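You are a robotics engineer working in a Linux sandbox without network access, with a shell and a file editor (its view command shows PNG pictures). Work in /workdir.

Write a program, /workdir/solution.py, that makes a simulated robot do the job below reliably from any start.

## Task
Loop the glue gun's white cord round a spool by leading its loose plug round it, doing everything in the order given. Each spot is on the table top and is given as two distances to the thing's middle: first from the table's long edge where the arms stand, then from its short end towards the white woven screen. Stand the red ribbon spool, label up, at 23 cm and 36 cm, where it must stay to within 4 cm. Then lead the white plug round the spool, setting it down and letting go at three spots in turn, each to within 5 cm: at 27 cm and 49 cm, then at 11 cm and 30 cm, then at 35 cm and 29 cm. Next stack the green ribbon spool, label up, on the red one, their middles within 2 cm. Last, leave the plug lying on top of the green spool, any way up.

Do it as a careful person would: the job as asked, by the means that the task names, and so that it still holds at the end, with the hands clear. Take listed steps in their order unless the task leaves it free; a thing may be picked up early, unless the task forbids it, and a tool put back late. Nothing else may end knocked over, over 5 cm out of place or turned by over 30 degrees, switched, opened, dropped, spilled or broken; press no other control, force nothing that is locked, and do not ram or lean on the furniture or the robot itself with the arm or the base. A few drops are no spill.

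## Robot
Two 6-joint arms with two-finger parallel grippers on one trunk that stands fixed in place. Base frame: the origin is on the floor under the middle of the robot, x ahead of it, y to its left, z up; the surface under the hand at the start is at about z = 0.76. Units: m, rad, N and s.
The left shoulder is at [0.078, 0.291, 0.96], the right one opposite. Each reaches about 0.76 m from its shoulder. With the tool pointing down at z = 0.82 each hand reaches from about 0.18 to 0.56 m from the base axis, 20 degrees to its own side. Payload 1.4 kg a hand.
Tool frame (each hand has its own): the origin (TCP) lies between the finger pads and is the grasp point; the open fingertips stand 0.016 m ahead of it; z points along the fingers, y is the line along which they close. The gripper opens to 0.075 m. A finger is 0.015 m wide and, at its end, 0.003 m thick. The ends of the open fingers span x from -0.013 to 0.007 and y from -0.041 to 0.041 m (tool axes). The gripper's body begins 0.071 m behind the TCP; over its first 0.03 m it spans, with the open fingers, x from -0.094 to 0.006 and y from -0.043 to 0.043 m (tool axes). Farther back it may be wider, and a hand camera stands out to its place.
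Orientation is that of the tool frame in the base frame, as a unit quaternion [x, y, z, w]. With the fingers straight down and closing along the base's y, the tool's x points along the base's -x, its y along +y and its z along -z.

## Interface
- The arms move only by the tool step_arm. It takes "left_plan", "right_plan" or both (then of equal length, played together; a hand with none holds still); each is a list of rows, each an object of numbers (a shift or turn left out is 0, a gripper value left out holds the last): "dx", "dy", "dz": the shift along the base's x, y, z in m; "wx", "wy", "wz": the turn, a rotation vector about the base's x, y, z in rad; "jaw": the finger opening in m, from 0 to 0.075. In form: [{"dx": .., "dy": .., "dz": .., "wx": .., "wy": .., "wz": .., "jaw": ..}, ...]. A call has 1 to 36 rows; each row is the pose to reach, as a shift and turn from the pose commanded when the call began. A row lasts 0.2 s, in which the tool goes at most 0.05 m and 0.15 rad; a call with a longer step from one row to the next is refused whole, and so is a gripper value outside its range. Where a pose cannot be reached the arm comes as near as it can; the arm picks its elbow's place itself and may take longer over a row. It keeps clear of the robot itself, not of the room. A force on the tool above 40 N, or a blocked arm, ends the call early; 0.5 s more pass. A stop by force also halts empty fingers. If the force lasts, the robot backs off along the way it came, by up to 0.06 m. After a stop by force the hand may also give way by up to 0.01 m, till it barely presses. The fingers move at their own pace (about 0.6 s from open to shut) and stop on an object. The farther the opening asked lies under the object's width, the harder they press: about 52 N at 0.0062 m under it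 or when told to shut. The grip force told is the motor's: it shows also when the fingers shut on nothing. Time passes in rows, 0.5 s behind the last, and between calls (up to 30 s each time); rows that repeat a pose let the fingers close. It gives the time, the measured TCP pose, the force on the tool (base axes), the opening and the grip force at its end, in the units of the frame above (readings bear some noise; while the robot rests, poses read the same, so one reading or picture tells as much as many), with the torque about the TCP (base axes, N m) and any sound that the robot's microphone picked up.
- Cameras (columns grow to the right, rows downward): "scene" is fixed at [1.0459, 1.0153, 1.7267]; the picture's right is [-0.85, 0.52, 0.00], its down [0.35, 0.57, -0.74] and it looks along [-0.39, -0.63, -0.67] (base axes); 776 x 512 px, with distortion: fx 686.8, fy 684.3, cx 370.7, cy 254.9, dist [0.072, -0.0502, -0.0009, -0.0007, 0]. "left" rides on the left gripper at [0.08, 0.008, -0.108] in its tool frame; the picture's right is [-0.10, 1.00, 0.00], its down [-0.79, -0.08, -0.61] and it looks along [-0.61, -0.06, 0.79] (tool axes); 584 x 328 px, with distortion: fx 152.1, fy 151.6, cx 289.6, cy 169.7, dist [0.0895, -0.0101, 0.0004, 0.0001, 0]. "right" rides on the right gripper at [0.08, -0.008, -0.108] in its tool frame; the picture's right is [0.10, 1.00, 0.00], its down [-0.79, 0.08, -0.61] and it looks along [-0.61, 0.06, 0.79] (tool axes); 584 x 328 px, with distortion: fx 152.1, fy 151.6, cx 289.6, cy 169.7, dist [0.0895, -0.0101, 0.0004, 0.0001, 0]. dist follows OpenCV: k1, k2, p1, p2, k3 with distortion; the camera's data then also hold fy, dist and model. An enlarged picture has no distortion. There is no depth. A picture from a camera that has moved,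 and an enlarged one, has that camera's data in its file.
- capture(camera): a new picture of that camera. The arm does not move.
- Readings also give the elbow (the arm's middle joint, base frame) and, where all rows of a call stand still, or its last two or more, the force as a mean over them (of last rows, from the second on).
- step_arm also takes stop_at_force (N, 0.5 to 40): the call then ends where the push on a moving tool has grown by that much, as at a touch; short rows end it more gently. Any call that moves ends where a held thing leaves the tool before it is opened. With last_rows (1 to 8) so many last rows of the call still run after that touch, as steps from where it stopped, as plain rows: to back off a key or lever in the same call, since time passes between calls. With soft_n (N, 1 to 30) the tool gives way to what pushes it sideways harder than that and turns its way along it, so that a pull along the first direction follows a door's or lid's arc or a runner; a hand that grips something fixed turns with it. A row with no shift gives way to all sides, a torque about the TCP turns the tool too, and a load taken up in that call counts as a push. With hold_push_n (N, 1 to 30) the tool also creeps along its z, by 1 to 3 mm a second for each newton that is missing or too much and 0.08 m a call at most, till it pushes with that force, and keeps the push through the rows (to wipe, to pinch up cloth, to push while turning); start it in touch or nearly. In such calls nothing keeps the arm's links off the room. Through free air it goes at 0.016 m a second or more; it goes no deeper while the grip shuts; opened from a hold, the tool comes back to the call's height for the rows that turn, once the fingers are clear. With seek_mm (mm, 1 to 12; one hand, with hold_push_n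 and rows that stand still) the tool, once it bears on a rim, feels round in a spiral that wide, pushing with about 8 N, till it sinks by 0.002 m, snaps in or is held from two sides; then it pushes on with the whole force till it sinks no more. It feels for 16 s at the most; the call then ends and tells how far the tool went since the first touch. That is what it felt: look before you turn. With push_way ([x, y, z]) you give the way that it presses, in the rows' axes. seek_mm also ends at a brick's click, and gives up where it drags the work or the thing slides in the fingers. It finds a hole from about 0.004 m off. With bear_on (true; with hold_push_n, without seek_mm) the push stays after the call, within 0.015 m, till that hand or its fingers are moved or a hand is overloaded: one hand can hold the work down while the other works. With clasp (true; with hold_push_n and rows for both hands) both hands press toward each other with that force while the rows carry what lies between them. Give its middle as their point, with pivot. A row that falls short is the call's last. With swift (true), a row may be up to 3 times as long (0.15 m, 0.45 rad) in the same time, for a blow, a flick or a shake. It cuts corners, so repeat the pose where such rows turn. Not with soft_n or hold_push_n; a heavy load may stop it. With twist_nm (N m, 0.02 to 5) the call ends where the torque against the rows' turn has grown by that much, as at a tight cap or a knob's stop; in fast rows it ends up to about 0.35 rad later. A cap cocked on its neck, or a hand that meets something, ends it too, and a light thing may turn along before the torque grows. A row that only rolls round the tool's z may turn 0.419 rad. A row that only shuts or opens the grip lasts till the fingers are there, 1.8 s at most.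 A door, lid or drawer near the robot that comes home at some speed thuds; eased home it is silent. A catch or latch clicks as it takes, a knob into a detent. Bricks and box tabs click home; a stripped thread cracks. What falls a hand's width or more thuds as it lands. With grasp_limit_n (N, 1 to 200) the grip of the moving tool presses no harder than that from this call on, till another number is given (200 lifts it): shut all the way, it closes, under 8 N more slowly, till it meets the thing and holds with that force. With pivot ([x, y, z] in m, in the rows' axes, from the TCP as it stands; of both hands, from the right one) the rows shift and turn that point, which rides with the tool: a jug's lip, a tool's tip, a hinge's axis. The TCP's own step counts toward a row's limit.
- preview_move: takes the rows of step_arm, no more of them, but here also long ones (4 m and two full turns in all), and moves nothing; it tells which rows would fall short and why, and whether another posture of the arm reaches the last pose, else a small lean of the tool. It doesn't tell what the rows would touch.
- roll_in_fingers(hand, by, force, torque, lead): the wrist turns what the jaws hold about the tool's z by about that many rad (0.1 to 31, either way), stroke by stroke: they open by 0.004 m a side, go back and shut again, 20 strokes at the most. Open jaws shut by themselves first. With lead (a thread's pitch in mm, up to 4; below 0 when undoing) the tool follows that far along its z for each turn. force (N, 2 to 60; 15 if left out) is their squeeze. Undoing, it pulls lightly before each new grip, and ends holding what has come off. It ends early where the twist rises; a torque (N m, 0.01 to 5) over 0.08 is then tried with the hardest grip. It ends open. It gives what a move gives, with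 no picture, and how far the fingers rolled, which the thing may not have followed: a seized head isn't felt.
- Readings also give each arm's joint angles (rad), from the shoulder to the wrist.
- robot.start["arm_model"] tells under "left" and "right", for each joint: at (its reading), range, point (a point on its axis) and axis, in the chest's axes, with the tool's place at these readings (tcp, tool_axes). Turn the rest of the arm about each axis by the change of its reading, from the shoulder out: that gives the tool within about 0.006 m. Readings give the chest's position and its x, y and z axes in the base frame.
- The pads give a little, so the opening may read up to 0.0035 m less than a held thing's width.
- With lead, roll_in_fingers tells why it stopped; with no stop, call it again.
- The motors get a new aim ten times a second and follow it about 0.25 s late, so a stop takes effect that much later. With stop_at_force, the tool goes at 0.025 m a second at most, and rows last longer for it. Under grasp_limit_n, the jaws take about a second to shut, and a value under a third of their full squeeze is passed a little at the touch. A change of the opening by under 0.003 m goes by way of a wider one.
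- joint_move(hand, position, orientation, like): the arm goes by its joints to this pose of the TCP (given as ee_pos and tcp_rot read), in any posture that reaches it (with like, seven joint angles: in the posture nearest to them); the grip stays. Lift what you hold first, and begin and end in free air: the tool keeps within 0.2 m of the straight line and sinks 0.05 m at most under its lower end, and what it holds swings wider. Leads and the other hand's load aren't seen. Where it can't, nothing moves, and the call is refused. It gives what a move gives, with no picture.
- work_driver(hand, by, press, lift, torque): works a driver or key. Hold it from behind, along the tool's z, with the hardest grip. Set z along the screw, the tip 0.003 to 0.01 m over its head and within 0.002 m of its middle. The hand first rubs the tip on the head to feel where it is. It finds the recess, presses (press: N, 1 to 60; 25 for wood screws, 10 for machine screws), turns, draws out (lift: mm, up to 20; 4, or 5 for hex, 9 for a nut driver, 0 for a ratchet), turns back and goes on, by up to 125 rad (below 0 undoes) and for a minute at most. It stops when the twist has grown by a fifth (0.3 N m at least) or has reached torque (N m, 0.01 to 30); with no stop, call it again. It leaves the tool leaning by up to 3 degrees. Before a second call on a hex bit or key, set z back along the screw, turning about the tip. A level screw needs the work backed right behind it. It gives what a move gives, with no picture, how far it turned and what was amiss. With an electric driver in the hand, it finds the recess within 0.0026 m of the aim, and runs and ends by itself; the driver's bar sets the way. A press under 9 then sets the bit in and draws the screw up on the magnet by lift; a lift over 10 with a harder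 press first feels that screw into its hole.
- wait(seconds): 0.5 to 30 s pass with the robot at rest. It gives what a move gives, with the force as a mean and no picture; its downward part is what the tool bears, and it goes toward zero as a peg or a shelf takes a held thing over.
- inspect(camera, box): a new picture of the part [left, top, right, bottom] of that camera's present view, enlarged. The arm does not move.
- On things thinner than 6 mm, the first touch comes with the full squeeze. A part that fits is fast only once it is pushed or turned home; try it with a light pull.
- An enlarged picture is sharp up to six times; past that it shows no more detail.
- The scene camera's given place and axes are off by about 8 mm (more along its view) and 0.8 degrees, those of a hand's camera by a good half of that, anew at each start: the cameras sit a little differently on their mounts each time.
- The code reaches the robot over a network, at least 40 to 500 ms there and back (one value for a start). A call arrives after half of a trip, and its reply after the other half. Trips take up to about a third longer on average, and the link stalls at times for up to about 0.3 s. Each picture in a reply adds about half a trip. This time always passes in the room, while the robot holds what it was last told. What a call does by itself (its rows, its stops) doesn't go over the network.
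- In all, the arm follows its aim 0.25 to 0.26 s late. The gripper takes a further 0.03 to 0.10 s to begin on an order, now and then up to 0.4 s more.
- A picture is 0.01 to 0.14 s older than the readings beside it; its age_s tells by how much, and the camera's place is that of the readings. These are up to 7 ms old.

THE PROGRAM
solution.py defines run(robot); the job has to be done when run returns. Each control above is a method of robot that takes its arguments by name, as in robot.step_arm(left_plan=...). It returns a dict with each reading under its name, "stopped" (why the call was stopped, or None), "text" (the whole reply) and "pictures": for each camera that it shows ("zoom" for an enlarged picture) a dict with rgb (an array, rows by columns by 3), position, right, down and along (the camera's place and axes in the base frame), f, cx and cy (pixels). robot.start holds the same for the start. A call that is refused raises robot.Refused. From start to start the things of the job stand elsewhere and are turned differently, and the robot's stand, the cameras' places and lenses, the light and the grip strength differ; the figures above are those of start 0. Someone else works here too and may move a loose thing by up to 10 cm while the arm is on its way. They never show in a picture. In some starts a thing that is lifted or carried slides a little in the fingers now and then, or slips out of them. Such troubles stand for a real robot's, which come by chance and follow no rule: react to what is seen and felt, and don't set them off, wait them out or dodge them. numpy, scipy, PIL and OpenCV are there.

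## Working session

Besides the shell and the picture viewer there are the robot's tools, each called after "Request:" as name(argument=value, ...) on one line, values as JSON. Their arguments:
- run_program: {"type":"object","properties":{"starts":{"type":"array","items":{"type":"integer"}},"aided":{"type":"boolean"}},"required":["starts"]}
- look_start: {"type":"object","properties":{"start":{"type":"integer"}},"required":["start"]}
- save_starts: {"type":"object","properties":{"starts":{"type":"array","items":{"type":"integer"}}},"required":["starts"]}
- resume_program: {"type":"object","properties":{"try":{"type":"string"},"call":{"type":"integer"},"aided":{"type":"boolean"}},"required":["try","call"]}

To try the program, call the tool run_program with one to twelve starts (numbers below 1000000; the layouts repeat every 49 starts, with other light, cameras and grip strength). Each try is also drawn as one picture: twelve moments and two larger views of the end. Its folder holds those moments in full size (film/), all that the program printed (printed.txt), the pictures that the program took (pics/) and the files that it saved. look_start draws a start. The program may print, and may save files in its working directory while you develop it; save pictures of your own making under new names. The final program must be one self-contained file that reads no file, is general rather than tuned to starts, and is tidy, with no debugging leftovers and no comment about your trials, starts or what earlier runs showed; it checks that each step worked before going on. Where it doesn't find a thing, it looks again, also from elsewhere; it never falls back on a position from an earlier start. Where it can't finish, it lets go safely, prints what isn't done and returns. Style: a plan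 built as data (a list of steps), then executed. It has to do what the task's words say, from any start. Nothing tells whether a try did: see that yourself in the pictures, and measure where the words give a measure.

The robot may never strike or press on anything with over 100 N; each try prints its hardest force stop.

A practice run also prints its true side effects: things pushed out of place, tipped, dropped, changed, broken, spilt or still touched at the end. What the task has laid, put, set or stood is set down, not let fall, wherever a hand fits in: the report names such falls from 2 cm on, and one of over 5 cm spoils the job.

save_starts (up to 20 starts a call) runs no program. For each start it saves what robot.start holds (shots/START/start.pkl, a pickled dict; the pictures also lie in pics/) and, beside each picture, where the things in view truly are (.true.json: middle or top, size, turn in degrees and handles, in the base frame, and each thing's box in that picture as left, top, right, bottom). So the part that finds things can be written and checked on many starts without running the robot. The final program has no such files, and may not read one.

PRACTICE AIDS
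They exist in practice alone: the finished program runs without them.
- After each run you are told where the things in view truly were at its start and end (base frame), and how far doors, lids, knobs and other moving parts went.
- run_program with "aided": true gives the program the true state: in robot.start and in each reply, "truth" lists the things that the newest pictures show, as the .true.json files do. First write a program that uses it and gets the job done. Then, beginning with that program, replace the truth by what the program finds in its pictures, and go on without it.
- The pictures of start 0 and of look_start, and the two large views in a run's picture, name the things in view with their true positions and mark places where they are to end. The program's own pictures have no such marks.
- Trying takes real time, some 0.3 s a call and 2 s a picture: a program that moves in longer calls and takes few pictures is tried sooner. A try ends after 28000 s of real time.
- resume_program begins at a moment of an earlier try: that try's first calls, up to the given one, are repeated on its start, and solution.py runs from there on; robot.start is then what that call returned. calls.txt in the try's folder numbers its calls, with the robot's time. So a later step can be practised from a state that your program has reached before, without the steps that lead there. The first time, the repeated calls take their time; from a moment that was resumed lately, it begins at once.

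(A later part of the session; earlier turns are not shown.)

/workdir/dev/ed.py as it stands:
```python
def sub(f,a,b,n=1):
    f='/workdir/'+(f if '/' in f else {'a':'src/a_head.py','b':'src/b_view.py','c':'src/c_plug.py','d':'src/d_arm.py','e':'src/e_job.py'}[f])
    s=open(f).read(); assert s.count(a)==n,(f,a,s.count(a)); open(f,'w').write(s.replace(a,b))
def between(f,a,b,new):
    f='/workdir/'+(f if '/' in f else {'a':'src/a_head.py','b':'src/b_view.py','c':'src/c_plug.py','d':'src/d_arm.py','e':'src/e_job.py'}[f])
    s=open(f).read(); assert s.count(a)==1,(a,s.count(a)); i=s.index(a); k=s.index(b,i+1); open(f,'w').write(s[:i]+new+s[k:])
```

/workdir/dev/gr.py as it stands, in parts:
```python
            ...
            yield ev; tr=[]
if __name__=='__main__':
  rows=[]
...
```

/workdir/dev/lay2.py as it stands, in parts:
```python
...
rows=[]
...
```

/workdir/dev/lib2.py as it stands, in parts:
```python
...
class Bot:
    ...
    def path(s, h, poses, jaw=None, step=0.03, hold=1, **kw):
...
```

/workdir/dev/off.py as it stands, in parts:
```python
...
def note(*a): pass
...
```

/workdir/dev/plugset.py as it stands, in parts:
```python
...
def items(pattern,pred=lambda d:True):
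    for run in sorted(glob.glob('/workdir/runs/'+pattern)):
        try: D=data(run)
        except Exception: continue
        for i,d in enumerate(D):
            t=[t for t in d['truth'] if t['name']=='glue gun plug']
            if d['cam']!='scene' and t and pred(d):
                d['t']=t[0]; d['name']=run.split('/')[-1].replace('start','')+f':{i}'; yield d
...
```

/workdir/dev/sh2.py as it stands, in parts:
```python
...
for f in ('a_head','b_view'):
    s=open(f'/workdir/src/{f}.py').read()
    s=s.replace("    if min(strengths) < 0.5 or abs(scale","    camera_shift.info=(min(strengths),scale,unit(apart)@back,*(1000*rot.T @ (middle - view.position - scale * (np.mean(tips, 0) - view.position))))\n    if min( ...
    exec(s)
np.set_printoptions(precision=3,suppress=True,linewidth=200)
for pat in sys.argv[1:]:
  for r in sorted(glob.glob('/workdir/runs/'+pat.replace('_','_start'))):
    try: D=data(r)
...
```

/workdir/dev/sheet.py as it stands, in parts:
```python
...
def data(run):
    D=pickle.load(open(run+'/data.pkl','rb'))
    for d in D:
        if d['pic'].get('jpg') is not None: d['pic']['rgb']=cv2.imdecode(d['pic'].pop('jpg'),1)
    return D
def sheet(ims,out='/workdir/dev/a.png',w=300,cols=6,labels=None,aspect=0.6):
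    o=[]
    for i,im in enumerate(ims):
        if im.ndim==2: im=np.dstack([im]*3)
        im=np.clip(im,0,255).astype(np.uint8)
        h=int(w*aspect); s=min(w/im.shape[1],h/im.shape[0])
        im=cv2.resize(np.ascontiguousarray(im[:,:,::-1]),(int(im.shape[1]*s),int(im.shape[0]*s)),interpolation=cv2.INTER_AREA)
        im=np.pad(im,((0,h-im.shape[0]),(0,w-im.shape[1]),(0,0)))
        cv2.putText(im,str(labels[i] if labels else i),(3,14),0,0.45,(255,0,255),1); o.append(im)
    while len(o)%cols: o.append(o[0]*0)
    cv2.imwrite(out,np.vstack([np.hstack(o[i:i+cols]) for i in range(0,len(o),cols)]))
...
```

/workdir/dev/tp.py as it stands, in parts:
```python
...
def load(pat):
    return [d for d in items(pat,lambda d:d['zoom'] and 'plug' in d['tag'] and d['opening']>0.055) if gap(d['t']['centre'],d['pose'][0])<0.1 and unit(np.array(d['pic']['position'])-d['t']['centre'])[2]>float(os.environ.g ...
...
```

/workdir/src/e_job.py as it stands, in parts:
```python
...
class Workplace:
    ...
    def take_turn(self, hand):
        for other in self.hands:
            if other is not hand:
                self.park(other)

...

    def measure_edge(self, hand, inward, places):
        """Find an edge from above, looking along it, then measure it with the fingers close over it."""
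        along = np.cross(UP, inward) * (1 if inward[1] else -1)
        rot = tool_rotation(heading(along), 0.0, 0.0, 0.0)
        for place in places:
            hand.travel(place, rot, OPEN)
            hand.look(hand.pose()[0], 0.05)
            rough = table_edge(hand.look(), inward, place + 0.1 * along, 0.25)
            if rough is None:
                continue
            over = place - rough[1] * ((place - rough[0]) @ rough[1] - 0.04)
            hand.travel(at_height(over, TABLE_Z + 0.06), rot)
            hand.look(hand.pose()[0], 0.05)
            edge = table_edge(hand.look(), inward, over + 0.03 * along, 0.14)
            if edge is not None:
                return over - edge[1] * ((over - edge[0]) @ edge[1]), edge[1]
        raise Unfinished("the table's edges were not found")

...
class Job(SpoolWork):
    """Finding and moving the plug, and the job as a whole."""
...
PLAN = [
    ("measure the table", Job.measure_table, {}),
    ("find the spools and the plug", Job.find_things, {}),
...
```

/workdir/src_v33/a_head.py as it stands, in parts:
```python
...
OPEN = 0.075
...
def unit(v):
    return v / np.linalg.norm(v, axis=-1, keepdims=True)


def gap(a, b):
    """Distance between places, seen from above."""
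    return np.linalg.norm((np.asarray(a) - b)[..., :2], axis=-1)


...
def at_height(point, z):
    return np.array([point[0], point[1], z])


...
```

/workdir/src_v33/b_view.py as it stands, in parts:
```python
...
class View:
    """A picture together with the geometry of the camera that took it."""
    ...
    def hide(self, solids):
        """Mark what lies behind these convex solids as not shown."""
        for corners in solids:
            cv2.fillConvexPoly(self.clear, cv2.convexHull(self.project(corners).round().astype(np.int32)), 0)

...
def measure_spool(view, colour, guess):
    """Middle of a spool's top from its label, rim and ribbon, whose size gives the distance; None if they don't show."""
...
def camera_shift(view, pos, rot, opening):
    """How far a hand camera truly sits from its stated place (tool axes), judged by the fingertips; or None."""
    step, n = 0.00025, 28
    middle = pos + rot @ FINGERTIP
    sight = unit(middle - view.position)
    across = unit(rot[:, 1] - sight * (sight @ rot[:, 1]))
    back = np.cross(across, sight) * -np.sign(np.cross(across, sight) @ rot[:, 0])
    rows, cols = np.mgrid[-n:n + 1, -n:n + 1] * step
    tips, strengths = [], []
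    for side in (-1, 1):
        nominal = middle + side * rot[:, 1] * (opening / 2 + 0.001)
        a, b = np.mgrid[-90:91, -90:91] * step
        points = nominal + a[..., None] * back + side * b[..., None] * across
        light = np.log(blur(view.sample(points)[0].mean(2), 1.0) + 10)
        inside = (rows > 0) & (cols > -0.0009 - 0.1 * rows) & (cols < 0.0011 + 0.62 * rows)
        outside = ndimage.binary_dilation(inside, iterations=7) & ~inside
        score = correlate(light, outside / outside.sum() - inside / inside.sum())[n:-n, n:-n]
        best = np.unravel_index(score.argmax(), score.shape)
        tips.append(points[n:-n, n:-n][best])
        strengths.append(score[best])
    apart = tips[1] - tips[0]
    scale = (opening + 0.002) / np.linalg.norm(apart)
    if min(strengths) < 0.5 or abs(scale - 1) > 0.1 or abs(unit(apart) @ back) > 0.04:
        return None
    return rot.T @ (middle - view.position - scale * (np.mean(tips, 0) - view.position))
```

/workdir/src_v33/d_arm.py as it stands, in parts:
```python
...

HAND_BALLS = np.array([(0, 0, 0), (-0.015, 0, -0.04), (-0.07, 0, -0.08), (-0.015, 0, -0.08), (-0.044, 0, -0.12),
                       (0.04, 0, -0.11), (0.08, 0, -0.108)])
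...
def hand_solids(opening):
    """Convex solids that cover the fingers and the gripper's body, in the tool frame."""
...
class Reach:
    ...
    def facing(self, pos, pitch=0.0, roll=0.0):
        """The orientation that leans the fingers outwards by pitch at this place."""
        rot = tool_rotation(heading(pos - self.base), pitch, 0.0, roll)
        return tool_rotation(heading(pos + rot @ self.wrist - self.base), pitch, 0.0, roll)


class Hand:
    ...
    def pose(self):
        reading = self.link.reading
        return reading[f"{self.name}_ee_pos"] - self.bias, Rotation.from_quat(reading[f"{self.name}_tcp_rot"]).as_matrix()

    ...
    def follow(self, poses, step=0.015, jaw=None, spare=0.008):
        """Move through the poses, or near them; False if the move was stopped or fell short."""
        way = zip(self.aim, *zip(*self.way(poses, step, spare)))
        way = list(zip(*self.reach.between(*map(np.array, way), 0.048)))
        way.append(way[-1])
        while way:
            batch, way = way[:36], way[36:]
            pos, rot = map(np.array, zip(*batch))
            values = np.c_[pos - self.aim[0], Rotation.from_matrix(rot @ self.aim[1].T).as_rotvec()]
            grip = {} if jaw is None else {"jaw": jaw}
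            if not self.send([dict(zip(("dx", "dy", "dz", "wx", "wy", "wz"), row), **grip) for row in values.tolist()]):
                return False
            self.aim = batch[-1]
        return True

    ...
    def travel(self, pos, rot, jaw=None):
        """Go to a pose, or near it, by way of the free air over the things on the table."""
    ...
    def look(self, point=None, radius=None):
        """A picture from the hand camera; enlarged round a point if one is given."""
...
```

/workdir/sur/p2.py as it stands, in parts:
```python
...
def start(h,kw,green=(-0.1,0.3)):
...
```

```bash
cd /workdir/dev; cat > sh3.py <<'E'
import sys,glob,pickle,os; sys.path.insert(0,'/workdir/dev')
from sheet import *
for f in ('a_head','b_view'):
    s=open(f'/workdir/src/{f}.py').read()
    s=s.replace("    if min(strengths) < 0.5 or abs(scale","    camera_shift.info=(min(strengths),scale,unit(apart)@back,*(1000*rot.T @ (middle - view.position - scale * (np.mean(tips, 0) - view.position))))\n    if min(strengths) < 0.5 or abs(scale")
    exec(s)
out={}
for pat in sys.argv[1:]:
  for r in sorted(glob.glob('/workdir/runs/'+pat.replace('_','_start'))):
    try: D=data(r)
    except Exception as e: continue
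    for cam in ('left','right'):
        S=[]
        for i,d in enumerate(D):
            if d['cam']==cam and d['zoom'] and d['opening']>0.05:
                camera_shift(View(d['pic']),*d['pose'],d['opening'])
                S.append((i,*camera_shift.info))
        out[r.split('/')[-1],cam]=np.array(S)
pickle.dump(out,open('sh3.pkl','wb'))
E
ls -d ../runs/0*/data.pkl | sed 's/_start.*//' | uniq -c; python3 sh3.py '03[0-5]_*' '029_*'
cat > sh4.py <<'E'
import pickle,numpy as np
np.set_printoptions(precision=3,suppress=True,linewidth=200)
O=pickle.load(open('sh3.pkl','rb'))
for lim,tilt in ((0.1,0.04),(0.17,0.04),(0.17,0.05)):
    bad=0;tot=0;first=0;none=0
    for k,S in O.items():
        if not len(S): continue
        ok=(S[:,1]>=0.5)&(abs(S[:,2]-1)<=lim)&(abs(S[:,3])<=tilt)
        if not ok.any(): none+=1; print('none',k,len(S)); continue
        A=S[ok]; m=np.median(A[:,4:],0); e=np.linalg.norm(A[:,4:]-m,axis=1)
        run=np.array([np.linalg.norm(np.median(A[:i+1,4:],0)-m) for i in range(len(A))])
        bad+=(e>4).sum(); tot+=len(A); first+=(run>4).any()
        if (run>4).any(): print(k,run[:8],A[run.argmax()])
    print(lim,tilt,'bad',bad,'of',tot,'runs with bad running median',first,'none',none)
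M=np.array([np.median(S[(S[:,1]>=0.5)&(abs(S[:,2]-1)<=0.17)&(abs(S[:,3])<=0.05)],0) for S in O.values() if len(S) and ((S[:,1]>=0.5)&(abs(S[:,2]-1)<=0.17)&(abs(S[:,3])<=0.05)).any()])
print(len(M),M.mean(0),M.std(0),M.min(0),M.max(0),sep='\n')
E
python3 sh4.py
```

```text
      6 ../runs/018
      2 ../runs/020
     12 ../runs/021
      2 ../runs/023
      6 ../runs/024
     12 ../runs/025
     10 ../runs/026
      6 ../runs/027
     10 ../runs/029
      5 ../runs/031
     12 ../runs/032
     12 ../runs/033
     10 ../runs/034
     12 ../runs/035
('031_start3', 'right') [19.375  9.89   0.443  0.415  0.393  0.341  0.31   0.317] [ 7.     0.764  1.055  0.01   1.615  9.834 -8.814]
('032_start323', 'left') [15.914  7.974  0.356  0.242  0.161  0.259  0.18   0.137] [  2.      0.554   1.1    -0.004   3.634   8.77  -13.943]
('032_start325', 'right') [0.359 8.664 0.353 0.406 0.355 0.231 0.163 0.146] [14.     0.557  0.914 -0.033 -5.457  6.281 10.835]
('032_start330', 'right') [0.838 5.584 0.831 0.602 0.386 0.491 0.385 0.208] [14.     0.67   0.933  0.027 -8.037  5.427  6.105]
('032_start338', 'left') [13.621  6.697  0.305  0.428  0.579  0.426  0.579  0.437] [ 4.     0.671  1.044  0.014  2.992 -0.293 -5.59 ]
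('033_start1025', 'left') [16.285  8.27   0.608  0.41   0.26   0.231  0.301  0.256] [  4.      0.597   1.08   -0.011   6.11   -3.274 -10.008]
('033_start1027', 'left') [10.71   5.545  0.487  0.251  0.178  0.15   0.171  0.151] [ 2.     0.708  1.069 -0.007  1.828  9.36  -9.888]
('034_start1025', 'left') [16.776  8.416  0.148  0.248  0.274  0.174  0.114  0.119] [  4.      0.595   1.084  -0.      6.463  -3.133 -10.414]
('034_start1027', 'left') [11.42   5.727  0.178  0.384  0.468  0.419  0.35   0.397] [  2.      0.699   1.073  -0.01    1.981   9.545 -10.41 ]
none ('034_start72', 'right') 2
('034_start7777', 'left') [16.735  8.914  1.619  0.822  0.658  0.604  0.427  0.232] [  2.      0.693   1.095  -0.036   6.317   6.649 -11.715]
none ('035_start102900', 'left') 82
('035_start294037', 'left') [0.617 4.959 1.162 1.02  0.928 0.737 0.554 0.519] [  6.      0.761   1.096  -0.014   7.715   0.866 -11.399]
('029_start65', 'left') [0.382 7.622 0.764 0.452 0.344 0.468 0.328 0.352] [  2.      0.816   1.095  -0.035   5.607   5.258 -12.221]
('029_start66', 'left') [12.073  6.183  0.537  0.424  0.537  0.499  0.471  0.301] [ 19.      0.884   1.088   0.032   5.887   5.713 -10.792]
none ('029_start72', 'right') 2
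('029_start82', 'left') [12.612  6.165  0.315  0.263  0.279  0.181  0.143  0.192] [  2.      0.683   1.096  -0.004   5.612   4.444 -12.429]
0.1 0.04 bad 25 of 2122 runs with bad running median 14 none 3
('031_start3', 'right') [19.375  9.89   0.443  0.415  0.393  0.341  0.31   0.317] [ 7.     0.764  1.055  0.01   1.615  9.834 -8.814]
('032_start300', 'left') [0.424 9.286 0.424 0.332 0.325 0.198 0.201 0.197] [  4.      0.593   1.124   0.004   9.746  -3.795 -15.157]
('032_start323', 'left') [15.914  7.974  0.356  0.242  0.161  0.259  0.18   0.137] [  2.      0.554   1.1    -0.004   3.634   8.77  -13.943]
('032_start323', 'right') [0.263 8.643 0.362 0.316 0.261 0.14  0.02  0.01 ] [14.     0.663  0.865  0.025 -8.914  4.017 17.143]
('032_start325', 'right') [0.359 8.664 0.353 0.406 0.355 0.231 0.163 0.146] [14.     0.557  0.914 -0.033 -5.457  6.281 10.835]
('032_start328', 'left') [26.509 13.306  0.667  0.33   0.325  0.282  0.2    0.165] [  6.      0.526   1.166   0.038  10.396  -3.94  -21.759]
('032_start330', 'right') [0.838 5.584 0.831 0.602 0.386 0.491 0.385 0.208] [14.     0.67   0.933  0.027 -8.037  5.427  6.105]
('032_start338', 'left') [13.621  6.697  0.305  0.428  0.579  0.426  0.579  0.437] [ 4.     0.671  1.044  0.014  2.992 -0.293 -5.59 ]
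('032_start338', 'right') [0.578 9.299 0.385 0.356 0.35  0.307 0.238 0.156] [ 14.      0.647   0.867   0.037 -11.491   7.242  15.042]
('033_start1025', 'left') [16.285  8.27   0.608  0.41   0.26   0.231  0.301  0.256] [  4.      0.597   1.08   -0.011   6.11   -3.274 -10.008]
('033_start1027', 'left') [10.687 13.88  10.17   5.287  0.435  0.222  0.192  0.189] [  6.      0.547   1.119  -0.029   7.917   3.311 -15.055]
('033_start12345', 'left') [15.713  7.843  0.117  0.069  0.098  0.079  0.16   0.164] [  2.      0.514   1.116   0.015   9.504   5.106 -13.378]
('033_start23456', 'left') [16.414  8.155  0.398  0.427  0.398  0.427  0.398  0.346] [  6.      0.529   1.115   0.04    7.18   -5.26  -15.219]
('033_start89012', 'left') [21.807 10.657  0.529  0.273  0.085  0.177  0.326  0.172] [  6.      0.506   1.136  -0.015  12.347  -7.889 -15.923]
('034_start1025', 'left') [16.776  8.416  0.148  0.248  0.274  0.174  0.114  0.119] [  4.      0.595   1.084  -0.      6.463  -3.133 -10.414]
('034_start1027', 'left') [11.399 14.33  10.856  5.5    0.48   0.484  0.45   0.372] [  6.      0.548   1.12   -0.018   7.358   3.546 -15.441]
('034_start12345', 'left') [16.253  8.185  0.177  0.154  0.144  0.124  0.175  0.152] [  2.      0.517   1.12    0.015   9.618   4.503 -14.006]
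('034_start12345', 'right') [16.062  8.2    0.572  0.417  0.309  0.245  0.309  0.233] [14.     0.681  0.877 -0.02  -9.688  4.18  14.553]
('034_start300', 'left') [0.528 9.85  0.528 0.332 0.299 0.373 0.407 0.302] [  4.      0.592   1.128   0.007  10.192  -3.916 -15.569]
none ('034_start72', 'right') 2
('034_start7777', 'left') [16.735  8.914  1.619  0.822  0.658  0.604  0.427  0.232] [  2.      0.693   1.095  -0.036   6.317   6.649 -11.715]
('034_start7777', 'right') [0.668 6.938 0.668 0.457 0.207 0.141 0.173 0.087] [14.     0.629  0.892  0.038 -8.636  3.65  12.749]
('035_start147014', 'left') [21.499 10.915  0.476  0.194  0.118  0.078  0.115  0.106] [  2.      0.696   1.136  -0.033   8.738   4.339 -17.23 ]
('035_start196018', 'left') [0.21  7.001 0.301 0.278 0.271 0.378 0.414 0.323] [ 22.      0.554   0.873   0.008 -12.189  -6.058  13.539]
('035_start294037', 'left') [0.617 4.959 1.162 1.02  0.928 0.737 0.554 0.519] [  6.      0.761   1.096  -0.014   7.715   0.866 -11.399]
('029_start59', 'right') [8.89  8.877 8.709 4.459 0.407 0.173 0.242 0.138] [16.     0.537  0.872  0.023 -7.554 -3.397 17.184]
('029_start65', 'left') [0.382 7.622 0.764 0.452 0.344 0.468 0.328 0.352] [  2.      0.816   1.095  -0.035   5.607   5.258 -12.221]
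('029_start66', 'left') [12.019 15.592 12.019  6.248  0.489  0.679  0.518  0.466] [ 20.      0.884   1.136  -0.018   7.402   7.996 -17.854]
none ('029_start72', 'right') 2
('029_start76', 'left') [ 0.676 10.096  0.666  0.556  0.514  0.429  0.347  0.306] [21.     0.542  0.882  0.026 -8.279 -8.752 14.204]
('029_start82', 'left') [12.612  6.165  0.315  0.263  0.279  0.181  0.143  0.192] [  2.      0.683   1.096  -0.004   5.612   4.444 -12.429]
0.17 0.04 bad 58 of 2226 runs with bad running median 29 none 2
('031_start3', 'right') [19.375  9.89   0.443  0.415  0.393  0.341  0.31   0.317] [ 7.     0.764  1.055  0.01   1.615  9.834 -8.814]
('032_start300', 'left') [0.424 9.286 0.424 0.332 0.325 0.198 0.201 0.197] [  4.      0.593   1.124   0.004   9.746  -3.795 -15.157]
('032_start323', 'left') [15.914  7.974  0.356  0.242  0.161  0.259  0.18   0.137] [  2.      0.554   1.1    -0.004   3.634   8.77  -13.943]
('032_start323', 'right') [0.263 8.643 0.362 0.316 0.261 0.14  0.02  0.01 ] [14.     0.663  0.865  0.025 -8.914  4.017 17.143]
('032_start325', 'left') [25.275 12.776  0.376  0.299  0.255  0.211  0.221  0.236] [  2.      0.552   1.076  -0.045  -0.832   7.586 -12.616]
('032_start325', 'right') [0.359 8.664 0.353 0.406 0.355 0.231 0.163 0.146] [14.     0.557  0.914 -0.033 -5.457  6.281 10.835]
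('032_start328', 'left') [26.509 13.306  0.667  0.33   0.325  0.282  0.2    0.165] [  6.      0.526   1.166   0.038  10.396  -3.94  -21.759]
('032_start330', 'right') [0.838 5.584 0.831 0.602 0.386 0.491 0.385 0.208] [14.     0.67   0.933  0.027 -8.037  5.427  6.105]
('032_start332', 'right') [ 0.614 10.143  0.528  0.519  0.482  0.245  0.062  0.197] [14.     0.67   0.919  0.045 -6.77   9.495  9.019]
('032_start338', 'left') [13.621  6.697  0.305  0.428  0.579  0.426  0.579  0.437] [ 4.     0.671  1.044  0.014  2.992 -0.293 -5.59 ]
('032_start338', 'right') [0.578 9.299 0.385 0.356 0.35  0.307 0.238 0.156] [ 14.      0.647   0.867   0.037 -11.491   7.242  15.042]
('033_start1025', 'left') [16.285  8.27   0.608  0.41   0.26   0.231  0.301  0.256] [  4.      0.597   1.08   -0.011   6.11   -3.274 -10.008]
('033_start1027', 'left') [10.687 13.88  10.17   5.287  0.435  0.222  0.192  0.189] [  6.      0.547   1.119  -0.029   7.917   3.311 -15.055]
('033_start12345', 'left') [15.713  7.843  0.117  0.069  0.098  0.079  0.16   0.164] [  2.      0.514   1.116   0.015   9.504   5.106 -13.378]
('033_start12345', 'right') [19.086  9.687  0.422  0.566  0.422  0.269  0.265  0.14 ] [ 14.      0.665   0.857  -0.042 -10.117   5.094  17.543]
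('033_start23456', 'left') [16.414  8.155  0.398  0.427  0.398  0.427  0.398  0.346] [  6.      0.529   1.115   0.04    7.18   -5.26  -15.219]
('033_start7777', 'left') [15.475  7.794  0.359  0.28   0.282  0.192  0.231  0.171] [  2.      0.714   1.087  -0.042   5.708   6.293 -10.721]
('033_start89012', 'left') [21.807 10.657  0.529  0.273  0.085  0.177  0.326  0.172] [  6.      0.506   1.136  -0.015  12.347  -7.889 -15.923]
('034_start1025', 'left') [16.776  8.416  0.148  0.248  0.274  0.174  0.114  0.119] [  4.      0.595   1.084  -0.      6.463  -3.133 -10.414]
('034_start1027', 'left') [11.42  14.35  10.878  5.521  0.497  0.503  0.436  0.31 ] [  6.      0.548   1.12   -0.018   7.358   3.546 -15.441]
('034_start12345', 'left') [16.253  8.185  0.177  0.154  0.144  0.124  0.175  0.152] [  2.      0.517   1.12    0.015   9.618   4.503 -14.006]
('034_start12345', 'right') [16.07   8.208  0.583  0.443  0.356  0.295  0.356  0.274] [14.     0.681  0.877 -0.02  -9.688  4.18  14.553]
('034_start300', 'left') [0.528 9.85  0.528 0.332 0.299 0.373 0.407 0.302] [  4.      0.592   1.128   0.007  10.192  -3.916 -15.569]
none ('034_start72', 'right') 2
('034_start7777', 'left') [16.767  8.945  1.642  0.849  0.688  0.624  0.451  0.26 ] [  2.      0.693   1.095  -0.036   6.317   6.649 -11.715]
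('034_start7777', 'right') [0.668 6.938 0.668 0.457 0.207 0.141 0.173 0.087] [14.     0.629  0.892  0.038 -8.636  3.65  12.749]
('035_start147014', 'left') [21.499 10.915  0.476  0.194  0.118  0.078  0.115  0.106] [  2.      0.696   1.136  -0.033   8.738   4.339 -17.23 ]
('035_start196018', 'left') [0.21  7.001 0.301 0.278 0.271 0.378 0.414 0.323] [ 22.      0.554   0.873   0.008 -12.189  -6.058  13.539]
('035_start294037', 'left') [0.614 7.342 8.699 5.02  1.16  1.03  0.979 0.755] [  6.      0.761   1.096  -0.014   7.715   0.866 -11.399]
('029_start59', 'right') [8.89  8.877 8.709 4.459 0.407 0.173 0.242 0.138] [16.     0.537  0.872  0.023 -7.554 -3.397 17.184]
('029_start65', 'left') [0.372 7.641 0.793 0.48  0.372 0.495 0.357 0.382] [  2.      0.816   1.095  -0.035   5.607   5.258 -12.221]
('029_start66', 'left') [12.019 15.592 12.019  6.248  0.489  0.679  0.518  0.466] [ 20.      0.884   1.136  -0.018   7.402   7.996 -17.854]
none ('029_start72', 'right') 2
('029_start76', 'left') [ 0.676 10.096  0.666  0.556  0.514  0.429  0.347  0.306] [21.     0.542  0.882  0.026 -8.279 -8.752 14.204]
('029_start82', 'left') [12.603  6.156  0.306  0.253  0.27   0.171  0.136  0.184] [  2.      0.683   1.096  -0.004   5.612   4.444 -12.429]
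0.17 0.05 bad 73 of 2244 runs with bad running median 33 none 2
120
[45.125  0.817  0.992  0.001 -0.412  0.251  1.147]
[20.685  0.085  0.033  0.01   3.717  2.797  4.015]
[ 16.5     0.545   0.885  -0.025 -10.654  -5.323  -7.995]
[101.5     0.978   1.058   0.021   8.201   7.364  15.883]
```

```bash
cd /workdir; grep -h "TEXT" runs/03[2-7]*/log.txt | sed -e 's/[0-9.]\+/N/g' | sort | uniq -c | sort -rn | head -20; grep -h -i "short by" runs/036*/* runs/037*/*.txt 2>/dev/null | head -5 | cut -c1-500; sed -n 28,200p dev/rec.py
```

```text
      4    TEXT left hand  as the arm can: row N (row N: the arm would meet the robot's body; short by N m and N rad)
      3    TEXT right hand s the arm can: row N (row N: the arm would meet the robot's body; short by N m and N rad)
      3    TEXT left hand  s the arm can: row N (row N: the arm would meet the robot's body; short by N m and N rad)
      2    TEXT left hand  rm can: row N (row N: joint N at its end (N is at the shoulder); short by N m and N rad)
      1    TEXT left hand  m can: row N (row N: joint N at its end (N is at the shoulder); short by N m and N rad)
      1    TEXT left hand   arm can: row N (row N: joint N at its end (N is at the shoulder); short by N m and N rad)
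   ["left hand out of reach, approached as far as the arm can: row 9 (row 9: the arm would meet the robot's body; short by 0.014 m and 0.0 rad)"]
   ['left hand out of reach, approached as far as the arm can: row 5 (row 5: joint 4 at its end (1 is at the shoulder); short by 0.019 m and 0.0 rad)']
   ['left hand out of reach, approached as far as the arm can: row 5 (row 5: joint 4 at its end (1 is at the shoulder); short by 0.002 m and 0.14 rad)']
   ['left hand out of reach, approached as far as the arm can: row 7 (row 7: the arm is stretched; short by 0.034 m and 0.0 rad)']
   ['left hand out of reach, approached as far as the arm can: row 19 (row 19: the arm is stretched; short by 0.016 m and 0.0 rad)']
        return call
```

```bash
cd /workdir; rm -rf src_v35; cp -r src src_v35; cd dev; python3 - <<'E'
from ed import *
sub('b','abs(scale - 1) > 0.1 or','abs(scale - 1) > 0.17 or')
sub('d','''        short = re.search(r"out of reach.*?row (\\d+)", reading["text"])
        if reading["stopped"]:
            self.aim = self.pose()
        elif short:
            last = rows[int(short[1]) - 1]
            self.aim = self.aim[0] + [last.get(axis, 0.0) for axis in ("dx", "dy", "dz")], self.pose()[1]
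        return not (reading["stopped"] or short)
''','''        short = re.search(r"out of reach.*?row (\\d+).*?short by ([\\d.]+) m and ([\\d.]+) rad", reading["text"])
        if short and not reading["stopped"]:
            before, last = np.reshape([[row.get(key, 0.0) for key in ROW_KEYS] for row in [{}, *rows][:int(short[1]) + 1][-2:]], (2, 2, 3))
            shift, turn = last - unit(last - before + 1e-9) * [[float(short[2])], [float(short[3])]]
            self.aim = self.aim[0] + shift, Rotation.from_rotvec(turn).as_matrix() @ self.aim[1]
        elif reading["stopped"] or "out of reach" in reading["text"]:
            self.aim = self.pose()
        else:
            return True
        return False
''')
sub('d','zip(("dx", "dy", "dz", "wx", "wy", "wz"), row)','zip(ROW_KEYS, row)')
sub('d','''HAND_BALLS = np.array''','''ROW_KEYS = ("dx", "dy", "dz", "wx", "wy", "wz")
HAND_BALLS = np.array''')
sub('e','''            hand.travel(place, rot, OPEN)
            hand.look(hand.pose()[0], 0.05)
''','''            hand.travel(place, rot, OPEN)
''')
sub('e','''TABLE_Z + 0.06), rot)
            hand.look(hand.pose()[0], 0.05)
''','''TABLE_Z + 0.06), rot)
''')
sub('e','''    def measure_edge(self''','''    def check_cameras(self):
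        """Let each hand camera see its own fingertips a few times, against different parts of the table."""
        for hand in self.hands:
            place = at_height(hand.aim[0], 0.93)
            for roll in (0.0, 0.4, -0.4, 0.8, -0.8, 0.2, -0.2):
                if len(hand.shifts) < 3:
                    hand.travel(place, hand.reach.facing(place, 0.0, roll), OPEN)
                    hand.look(hand.pose()[0], 0.05)
            note("shifts", hand.name, np.array(hand.shifts) * 1000)

    def measure_edge(self''')
sub('e','''    ("measure the table", Job''','''    ("check how the hand cameras sit", Job.check_cameras, {}),
    ("measure the table", Job''')
E
cat lay2.py; python3 lay2.py '035_*'; ls; cat exp6.py | head -60
```

```text
import sys,re,glob,numpy as np
V=lambda s:np.array(s.split(),float)
rows=[]
for a in sys.argv[1:]:
  for r in sorted(glob.glob('/workdir/runs/'+a.replace('_','_start'))):
    T=re.sub(r'[ ]+',' ',open(r+'/log.txt').read()).replace('[ ','[').replace(' ]',']')
    if 'STEP lay' not in T: continue
    pre,L=T.split('STEP lay')
    zl=[V(m)[2] for m in re.findall(r'spool \w+ l \[.*?\] 1\.[1-9]\d err \[(.*?)\]',pre)]
    zr=[V(m)[2] for m in re.findall(r'spool \w+ r \[.*?\] 1\.[1-9]\d err \[(.*?)\]',pre)]
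    M=pre.split('STEP match')[1].split('STEP')[0]
    ml=[V(m)[2] for m in re.findall(r'spool \w+ l \[.*?\] \S+ err \[(.*?)\]',M)][-1]; mr=[V(m)[2] for m in re.findall(r'spool \w+ r \[.*?\] \S+ err \[(.*?)\]',M)][-1]
    h=re.search(r'end\.h plug \[(.*?)\] (\S+) (\S+) (.*) call',L); head=L[:h.start()]
    hov=re.findall(r'spool green (\w) \[(.*?)\] (\S+) err \[(.*?)\]',head)
    lean=re.findall(r'plan %s\w+ \S+ \[(.*?)\]'%hov[-1][0],head)[-1]
    down=float(re.findall(r'down (\S+)',head)[-1]); g=max([V(x) for x in re.findall(r'\[(.*?)\]',h[4])],key=lambda s:s[2])
    nxt=re.search(r'FIND.*?\| \[(.*?)\] (\S+) (\S+)',L[h.end():]); held=V(re.findall(r'HELD \[(.*?)\]',head)[-1])
    P=V(h[1]); Q=V(nxt[1]); e=V(hov[-1][3])
    print(r.split('/')[-1].replace('start','').ljust(10),'zL %4.1f/%4.1f±%.1f zR %4.1f/%4.1f±%.1f'%(ml,np.median(zl),np.std(zl),mr,np.median(zr),np.std(zr)),hov[-1][0],'ln%4.0f'%V(lean)[0],'hov',hov[-1][2],'(%4.1f %4.1f %4.1f)'%tuple(e),'dn%5.1f'%(down*100),'tcp(%4.1f %4.1f)'%tuple((held-V(hov[-1][1]))[:2]),'held(%4.1f %4.1f)'%tuple((P-g)[:2]),'t'+h[3],'->(%4.1f %4.1f %.1f)'%(*(Q-g)[:2],Q[2]),'t'+nxt[3])
035_110254 zL  0.1/ 0.0±0.5 zR -0.2/-0.6±0.4 l ln -29 hov 1.12 ( 0.7 -0.7  1.0) dn -1.4 tcp(-1.3  1.3) held(-0.9  1.3) t4 ->( 0.6  0.3 8.5) t38
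035_122512 zL -0.1/-0.2±0.2 zR  0.2/ 0.2±0.2 l ln -23 hov 1.36 ( 0.7  0.7 -0.5) dn -0.9 tcp(-1.2 -0.6) held(-2.0 -0.9) t18 ->( 4.2 -6.8 2.0) t17
035_147014 zL  0.0/ 0.1±0.4 zR  1.0/ 0.1±0.5 l ln -52 hov 1.06 (-0.6  1.2  1.2) dn -1.4 tcp(-0.5  0.9) held(-1.9  2.0) t35 ->(-2.3  2.2 7.8) t26
035_245030 zL -0.1/-0.4±0.3 zR  0.7/ 0.3±0.3 l ln -29 hov 1.38 (-0.4  0.7 -0.4) dn -0.4 tcp(-0.8 -1.1) held(-1.1 -1.2) t22 ->(-0.5 -1.1 8.7) t34
035_294037 zL  0.1/ 0.0±0.3 zR  0.6/ 0.8±0.5 l ln  29 hov 1.30 (-0.3  0.8  1.1) dn -1.3 tcp(-0.5  0.6) held(-0.1  0.6) t89 ->( 3.3  0.5 8.0) t59
035_343039 zL -0.4/-0.4±0.2 zR  0.7/ 0.7±0.2 l ln   0 hov 1.23 (-0.1  0.5 -0.4) dn -0.5 tcp( 0.1  1.1) held(-0.5  0.8) t2 ->(-0.8  0.0 8.4) t40
035_392041 zL -0.3/-0.6±0.4 zR  0.2/ 0.2±0.2 l ln -29 hov 1.23 ( 0.7  0.5 -1.4) dn  0.6 tcp(-0.4 -0.2) held(-1.0 -1.0) t56 ->(-0.1 -0.9 8.7) t47
035_441043 zL  0.0/ 0.1±0.3 zR  0.5/ 0.4±0.2 l ln -11 hov 1.28 ( 0.2  0.2  0.3) dn -0.7 tcp(-1.4 -0.4) held(-0.8 -0.5) t23 ->( 0.9 -0.1 8.4) t45
035_490048 zL -0.3/-0.1±0.2 zR  0.5/ 0.0±0.2 l ln -29 hov 1.24 ( 0.2  0.2  0.3) dn -0.2 tcp(-1.0  1.0) held(-0.8  0.9) t5 ->( 0.1 -0.2 8.4) t40
035_539047 zL -0.4/ 0.0±0.3 zR -0.4/-0.8±0.5 l ln -52 hov 0.57 ( 0.2 -0.7  0.1) dn  0.4 tcp(-0.2  0.8) held( 0.4  1.6) t51 ->( 1.2  0.2 8.4) t44
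a.png
b.png
bench.pkl
bias.py
br2.py
brief.py
c_plug_old.py
cal.py
cal2.py
cam.py
cand.pkl
cand.py
cord.py
ed.py
exp1.py
exp2.py
exp3.py
exp4.py
exp5.py
exp6.py
exp7.py
far.py
far2.py
fd.py
feat.pkl
feat.py
fits.py
fp.py
gr.py
gz.py
ih.py
kin.py
lay.py
lay2.py
learn.py
lib0.py
lib1.py
lib2.py
loop1.py
m0.png
m1.png
m2.png
m2.py
m3.png
mean.py
mk.py
mont.py
off.py
off2.py
old18.py
pb.py
pb2.py
ph.py
pk.py
plugset.py
probe.py
push.py
reach.py
rec.py
ref.pkl
resume.py
s0_left.png
s0_right.png
s0_scene.png
s1.py
sb.py
sb2.py
sb3.py
sb4.py
sc.py
sh1.py
sh2.py
sh3.pkl
sh3.py
sh4.py
sheet.py
spres.pkl
spset.pkl
spset.py
stages.py
t.py
tb.py
top.py
tp.py
tp2.py
tp3.py
tp4.py
tp5.py
truthplug.py
ts.py
tv.py
whole.py
x.py
zb.py

def run(robot):
    robot=_Rec(robot); j=Job(robot); h=j.hands[1]
    def show(tag): 
        r=j.link.reading; note(tag,'pose',h.pose()[0],'aim',h.aim[0],'spare',h.reach.spare(*h.pose()),r['right_joint angles'] if 'right_joint angles' in r else [k for k in r])
    def raw(*rows):
        j.link.reading=robot.step_arm(right_plan=list(rows)); return j.link.reading['text']
    rot=tool_rotation(0.0,np.radians(60),0,0); p=np.array([0.74,-0.3,0.95])
    h.travel(p,rot); show('A')
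    note(raw(*[dict(dx=x) for x in (0.02,0.04,0.06,0.08,0.08)])); show('out')
    note(raw(dict(dx=0),dict(dx=0))[:300]); show('hold')
    note(raw(*[dict(dx=-x) for x in (0.02,0.04,0.06,0.08,0.08)])[:300]); show('back')
    h.aim=h.pose(); 
    h.follow([(p,rot)]); show('A again')
    for k in range(10):
        h.shift(np.array([0.004,0,0])); show('creep')
    for k in range(10):
        h.shift(np.array([-0.004,0,0])); show('creep back')
```

```bash
cd /workdir; python3 - <<'E'
import pickle,glob,numpy as np
L=[];R=[]
for f in glob.glob('shots/*/start.pkl'):
    s=pickle.load(open(f,'rb')); L.append(s['left_ee_pos']); R.append(s['right_ee_pos'])
L=np.array(L);R=np.array(R); print(len(L),L.min(0),L.max(0),R.min(0),R.max(0), np.linalg.norm((L-R)[:,:2],axis=1).min())
E
sed -n '/note_/,$p' dev/rec.py | head -5; ls dev/*.py | tr '\n' ' '; grep -l "def note_held" dev/*.py; head -3 runs/035_start147014/log.txt
```

```text
49 [0.2513 0.0398 0.9571] [0.3717 0.2105 1.0196] [ 0.2311 -0.4951  0.9558] [ 0.3755 -0.0541  1.0247] 0.20844687572616674
dev/bias.py dev/br2.py dev/brief.py dev/c_plug_old.py dev/cal.py dev/cal2.py dev/cam.py dev/cand.py dev/cord.py dev/ed.py dev/exp1.py dev/exp2.py dev/exp3.py dev/exp4.py dev/exp5.py dev/exp6.py dev/exp7.py dev/far.py dev/far2.py dev/fd.py dev/feat.py dev/fits.py dev/fp.py dev/gr.py dev/gz.py dev/ih.py dev/kin.py dev/lay.py dev/lay2.py dev/learn.py dev/lib0.py dev/lib1.py dev/lib2.py dev/loop1.py dev/m2.py dev/mean.py dev/mk.py dev/mont.py dev/off.py dev/off2.py dev/old18.py dev/pb.py dev/pb2.py dev/ph.py dev/pk.py dev/plugset.py dev/probe.py dev/push.py dev/reach.py dev/rec.py dev/resume.py dev/s1.py dev/sb.py dev/sb2.py dev/sb3.py dev/sb4.py dev/sc.py dev/sh1.py dev/sh2.py dev/sh3.py dev/sh4.py dev/sheet.py dev/spset.py dev/stages.py dev/t.py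 dev/tb.py dev/top.py dev/tp.py dev/tp2.py dev/tp3.py dev/tp4.py dev/tp5.py dev/truthplug.py dev/ts.py dev/tv.py dev/whole.py dev/x.py dev/zb.py dev/x.py
origin [0.48 0.14 0.76]
STEP measure the table call 0
corner [0.2518 0.5105 0.76  ] -0.5617
```

```bash
cd /workdir/dev; python3 - <<'E'
from ed import *
sub('e','''        for hand in self.hands:
            place = at_height(hand.aim[0], 0.93)
''','''        for hand in self.hands[::-1]:
            self.take_turn(hand)
            place = np.array([0.34, hand.reach.base[1] / 2, 0.93])
''')
E
cat x.py; cat spset.py; cat sb4.py | head -40
```

```text
def rel(j,p): return np.round((np.asarray(p)-_O[0])*100,1)
def pose_text(rot):
    a=Rotation.from_matrix(rot).as_euler('ZXY',degrees=True); return f'{(a[0]+90+180)%360-180:.0f}/{a[1]:.0f}/{a[2]:.0f}'
def note_plug(j,tag,view,p):
    t=_TRUTH.get('plug'); _DATA[-1]['fit']=(tuple(p),tuple(p),0); _DATA[-1]['shift']=view.position-_DATA[-1]['pic']['position']
    note('   '+tag,f'{p.score:.2f}',rel(j,p.centre),pose_text(p.rot),'el%.0f'%np.degrees(np.arcsin(unit(view.position-p.centre)[2])),'|',*([rel(j,t['centre']),(t['yaw']+90+180)%360-180,t['tilt']] if t else []),'i',len(_DATA)-1,'call',j.link.robot.n)
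def note_plugs(j,tag,view,ps):
    for p in ps:
        if p is None: note('   '+tag,'none i',len(_DATA)-1)
        else: note_plug(j,tag,view,p)
def note_inhand(j,hand,tag):
    v=hand.look(hand.pose()[0],0.05); pos,rot=hand.pose(); t=_TRUTH.get('plug'); d=_DATA[-1]
    d['tag']='inhand '+tag; d['belief']=tuple(j.plug); d['bias']=hand.bias.copy(); d['shift']=v.position-d['pic']['position']; d['step']=_O[1]; d['spools']=dict(j.spools)
    if t: note('   INHAND',tag,np.round((np.array(t['centre'])-pos)@rot*100,1),(t['yaw']+270)%360-180,t['tilt'],round(hand.opening(),4),'i',len(_DATA)-1)
def spools_true(j): return [rel(j,np.array(x['centre'])+[0,0,0.017]) for x in _DATA[-1]['truth'] if x['name']=='ribbon spool' and gap(x['centre'],_O[0])<0.4]
def note_spool(j,hand,colour,top):
    T=spools_true(j); m=None if top is None else rel(j,top)
    note('   spool',colour,hand.name[0],m,'%.2f'%measure_spool.best,'err',*([min((m-t for t in T),key=np.linalg.norm).round(1)] if T and top is not None else []),'i',len(_DATA)-1,'call',j.link.robot.n)
def note_foot(j,foot,found):
    note('   FOOT',None if found is None else np.round((found-foot)*100,1),*spools_true(j),'i',len(_DATA)-1)
def note_way(j,hand,i,pose):
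    sh,tu=hand.error(*pose); note('   WAY',i,hand.name[0],rel(j,hand.pose()[0]),'off',np.round(sh*100,1),round(np.degrees(tu.magnitude())),hand.opening())
def note_held(j,hand):
    note('   HELD',rel(j,hand.pose()[0]),round(hand.opening(),3)); snap(j,_O[1]+'.h')
def snap(j,tag):
    c=View(j.link.robot.start['pictures']['scene']).project(_O[0]+[0.07,-0.05,0.03]).astype(int); w,h=(150,99)
    c=np.clip(c,[w,h],[776-w,512-h]); r=j.link.robot.inspect(camera='scene',box=[int(c[0]-w),int(c[1]-h),int(c[0]+w),int(c[1]+h)]); _DATA[-1]['tag']=tag
    t=_TRUTH.get('plug')
    if t: note(tag,'plug',rel(j,t['centre']),(t['yaw']+270)%360-180,t['tilt'],*[rel(j,x['centre']) for x in r['truth'] if x['name']=='ribbon spool'],'call',j.link.robot.n,'t',j.link.reading['time_s'])
_O=[np.zeros(3),'']; _LAST='end'
def run(robot):
    robot=_Rec(robot); j=Job(robot)
    f=[t for t in robot.start.get('truth',[]) if t['name']=='craft table far end']
    if f: f=f[0]['top']; _O[0]=np.array([f[0]-0.35+0.23,f[1]+0.22-0.36,TABLE_Z])
    note('origin',_O[0])
    try:
        for tag,(name,step,details) in zip('table find hand match aside red s1 s2 s3 stacked end'.split(),PLAN):
            _O[1]=tag; note('STEP',name,'call',robot.n); step(j,**details)
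            if tag=='table':
                if not f: _O[0]=j.spot(0.23,0.36); note('origin',_O[0])
                note('goal error',rel(j,j.spot(0.23,0.36)))
            if tag=='end': j.clear_hands(); robot.wait(seconds=3)
            if tag in('red','s1','s2','s3','stacked','end'): snap(j,tag)
            if tag==_LAST: break
        note('RESULT done')
    except Unfinished as e: note('UNFINISHED',e); print('UNFINISHED',e); j.clear_hands(); snap(j,'end')
    except Exception: note('CRASH',_tb.format_exc()); print('CRASH')
    finally: _pickle.dump(_DATA,open('data.pkl','wb'))
import sys,glob,re,pickle; sys.path.insert(0,'/workdir/dev')
import numpy as np, cv2
exec(''.join(open(f'/workdir/src/{f}.py').read() for f in ('a_head','b_view','d_arm')))
out=[]
for r in sorted(glob.glob('/workdir/runs/0[2-9]*')):
    try: D=pickle.load(open(r+'/data.pkl','rb')); L=open(r+'/log.txt').read()
    except Exception: continue
    done=set()
    for m in re.finditer(r'spool (red|green) (\w) (None|\[[^\]]*\]) err (\[[^\]]*\])? ?i (\d+)',L):
        i=int(m[5]); d=D[i]
        if i in done or not d['zoom']: continue
        done.add(i); p=dict(d['pic']); p['rgb']=cv2.imdecode(p['jpg'],1); v=View(p); p['rgb']=None
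        T=[np.array(t['centre'])+[0,0,0.017] for t in d['truth'] if t['name']=='ribbon spool' and t['tilt']<10]
        if not T: continue
        ray=v.rays(v.size/2.0); hit=lambda t:v.position+ray*(t[2]-v.position[2])/ray[2]
        t=min(T,key=lambda t:gap(hit(t),t)-(0.2*t[2] if m[1]=='green' else -0.2*t[2]))
        if gap(hit(t),t)>0.07: continue
        out.append(dict(name=r.split('/')[-1].replace('start','')+':%d'%i,colour=m[1],pic=p,true=t,guess=hit(t),pose=d['pose'],opening=d['opening'],old=None if m[4] is None else np.array(m[4][1:-1].split(),float)))
pickle.dump(out,open('/workdir/dev/spset.pkl','wb')); print(len(out))
from sb import *
from sheet import sheet
ims=[];L=[]
for s in S:
    if s['name'] in sys.argv[1:]:
        v=view_of(s); top=measure_spool(v,s['colour'],s['guess']); im=v.rgb.copy(); im[v.clear==0]*=[1,0.6,0.6]
        if top is not None:
            a=np.linspace(0,6.283,40)
            for r in (LABEL_RADIUS,SPOOL_RADIUS):
                for p in v.project(top+r*np.c_[np.cos(a),np.sin(a),0*a]): cv2.circle(im,tuple(p.round().astype(int).tolist()),1,(255,0,255),-1)
        ims.append(im); L.append(s['name'])
sheet(ims,w=460,cols=3,labels=L)
```

```bash
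cd /workdir/dev; python3 - <<'E'
from ed import *
sub('dev/x.py',"zip('table find","zip('cam table find")
E
cat > el0.py <<'E'
import sys,glob,re,pickle; sys.path.insert(0,'/workdir/dev')
import numpy as np, cv2
exec(''.join(open(f'/workdir/src/{f}.py').read() for f in ('a_head','b_view','d_arm')))
O=pickle.load(open('sh3.pkl','rb')); out=[]
for r in sorted(glob.glob('/workdir/runs/03[2-5]*')):
    D=pickle.load(open(r+'/data.pkl','rb')); L=open(r+'/log.txt').read(); name=r.split('/')[-1]
    for m in re.finditer(r'spool (red|green) (\w) (\[[^\]]*\]) (\S+) err (\[[^\]]*\]) ?i (\d+)',L):
        i=int(m[6]); d=D[i]
        if not d['zoom']: continue
        S=O[name,d['cam']]; ok=(S[:,1]>=0.5)&(abs(S[:,2]-1)<=0.17)&(abs(S[:,3])<=0.04)
        if ok.sum()<3: continue
        shift=np.median(S[ok,4:],0)/1000
        org=np.array(re.search(r'origin \[(.*?)\]',L)[1].split(),float); seen=org+np.array(m[3][1:-1].split(),float)/100
        T=[np.array(t['centre'])+[0,0,0.017] for t in d['truth'] if t['name']=='ribbon spool' and t['tilt']<10]
        if not T: continue
        t=min(T,key=lambda t:np.linalg.norm(t-seen))
        if np.linalg.norm(t-seen)>0.05: continue
        p=dict(d['pic']); p['jpg']=cv2.imencode('.jpg',cv2.imdecode(p['jpg'],1),[1,97])[1]
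        out.append(dict(name=name.replace('start','')+':%d'%i,cam=d['cam'],colour=m[1],pic=p,true=t,guess=seen,pose=d['pose'],opening=d['opening'],shift=shift,step=re.findall(r'STEP (.*) call',L[:m.start()])[-1]))
pickle.dump(out,open('elset.pkl','wb')); print(len(out))
E
python3 el0.py; ls -la elset.pkl
```

```text
1431
-rw-r--r-- 1 agent agent 84362270 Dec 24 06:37 elset.pkl
```

```bash
cd /workdir/dev; cat > el1.py <<'E'
import sys,pickle,time; sys.path.insert(0,'/workdir/dev')
import numpy as np, cv2
from multiprocessing import Pool
exec(''.join(open(f'/workdir/src/{f}.py').read() for f in ('a_head','b_view','d_arm')))
cv2.setNumThreads(1)
S=pickle.load(open('elset.pkl','rb'))
def view_of(s):
    p=dict(s['pic']); p['rgb']=cv2.imdecode(p['jpg'],1); pos,rot=s['pose']
    v=View(p,rot@s['shift']); v.hide(pos+hand_solids(s['opening'])@rot.T); return v
def base(s):
    v=view_of(s); return measure_spool(v,s['colour'],s['guess']),measure_spool.best
if __name__=='__main__':
    R=Pool(2).map(base,S); pickle.dump(R,open('elbase.pkl','wb'))
E
time python3 el1.py
cat > el2.py <<'E'
from el1 import *
B=pickle.load(open('elbase.pkl','rb'))
def report(T,tag=''):
    rows=[]
    for s,t in zip(S,T):
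        if t is None: continue
        eye=s['pic']['position']+s['pose'][1]@s['shift']; sight=unit(s['true']-eye)
        e=t-s['true']; rows.append((np.degrees(np.arcsin(-sight[2])),e@sight*1000,np.linalg.norm(e-sight*(e@sight))*1000,e[2]*1000,gap(e,0)*1000,np.linalg.norm(s['true']-eye)*1000))
    R=np.array(rows); print(tag,len(R))
    for a,b in ((0,25),(25,35),(35,45),(45,55),(55,65),(65,90)):
        k=(R[:,0]>=a)&(R[:,0]<b)
        if k.sum(): print(' el %d-%d n %4d depth %5.1f±%4.1f max %4.1f  across %4.1f  z %4.1f±%4.1f xy rms %4.1f dist %d'%(a,b,k.sum(),R[k,1].mean(),R[k,1].std(),abs(R[k,1]).max(),np.sqrt((R[k,2]**2).mean()),R[k,3].mean(),R[k,3].std(),np.sqrt((R[k,4]**2).mean()),R[k,5].mean()))
if __name__=='__main__': report([b[0] for b in B])
E
python3 el2.py
```

```text
Still running in the background as job /tmp/bash_jobs.1000/7dcf14290f09 (pid 13446).
```

```bash
cd /workdir/dev; J=/tmp/bash_jobs.1000/7dcf14290f09; cat $J/stdout $J/stderr; cat $J/rc 2>/dev/null; ps aux | grep -E "el[12]\.py" | grep -v grep; ls -la elbase.pkl el1.py el2.py 2>&1; free -m
```

```text
 1431
 el 25-35 n   45 depth   3.7± 8.5 max 42.1  across  8.4  z -1.8± 9.1 xy rms  8.3 dist 160
 el 35-45 n  204 depth   1.9± 5.2 max 16.0  across  8.5  z  0.2± 7.9 xy rms  6.3 dist 184
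 el 45-55 n  240 depth   1.7± 3.2 max 11.7  across  8.2  z -0.2± 5.2 xy rms  7.3 dist 167
 el 55-65 n  606 depth   2.0± 2.0 max 12.7  across  7.4  z -1.2± 3.2 xy rms  7.1 dist 174
 el 65-90 n  336 depth   1.5± 2.4 max  7.9  across 10.0  z -0.6± 3.4 xy rms  9.9 dist 205

real	14m27.586s
user	28m35.443s
sys	0m0.329s
0
-rw-r--r-- 1 agent agent    625 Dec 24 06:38 el1.py
-rw-r--r-- 1 agent agent    883 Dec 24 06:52 el2.py
-rw-r--r-- 1 agent agent 107591 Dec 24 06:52 elbase.pkl
               total        used        free      shared  buff/cache   available
Mem:            3984         376        3519          13         337        3607
Swap:              0           0           0
```

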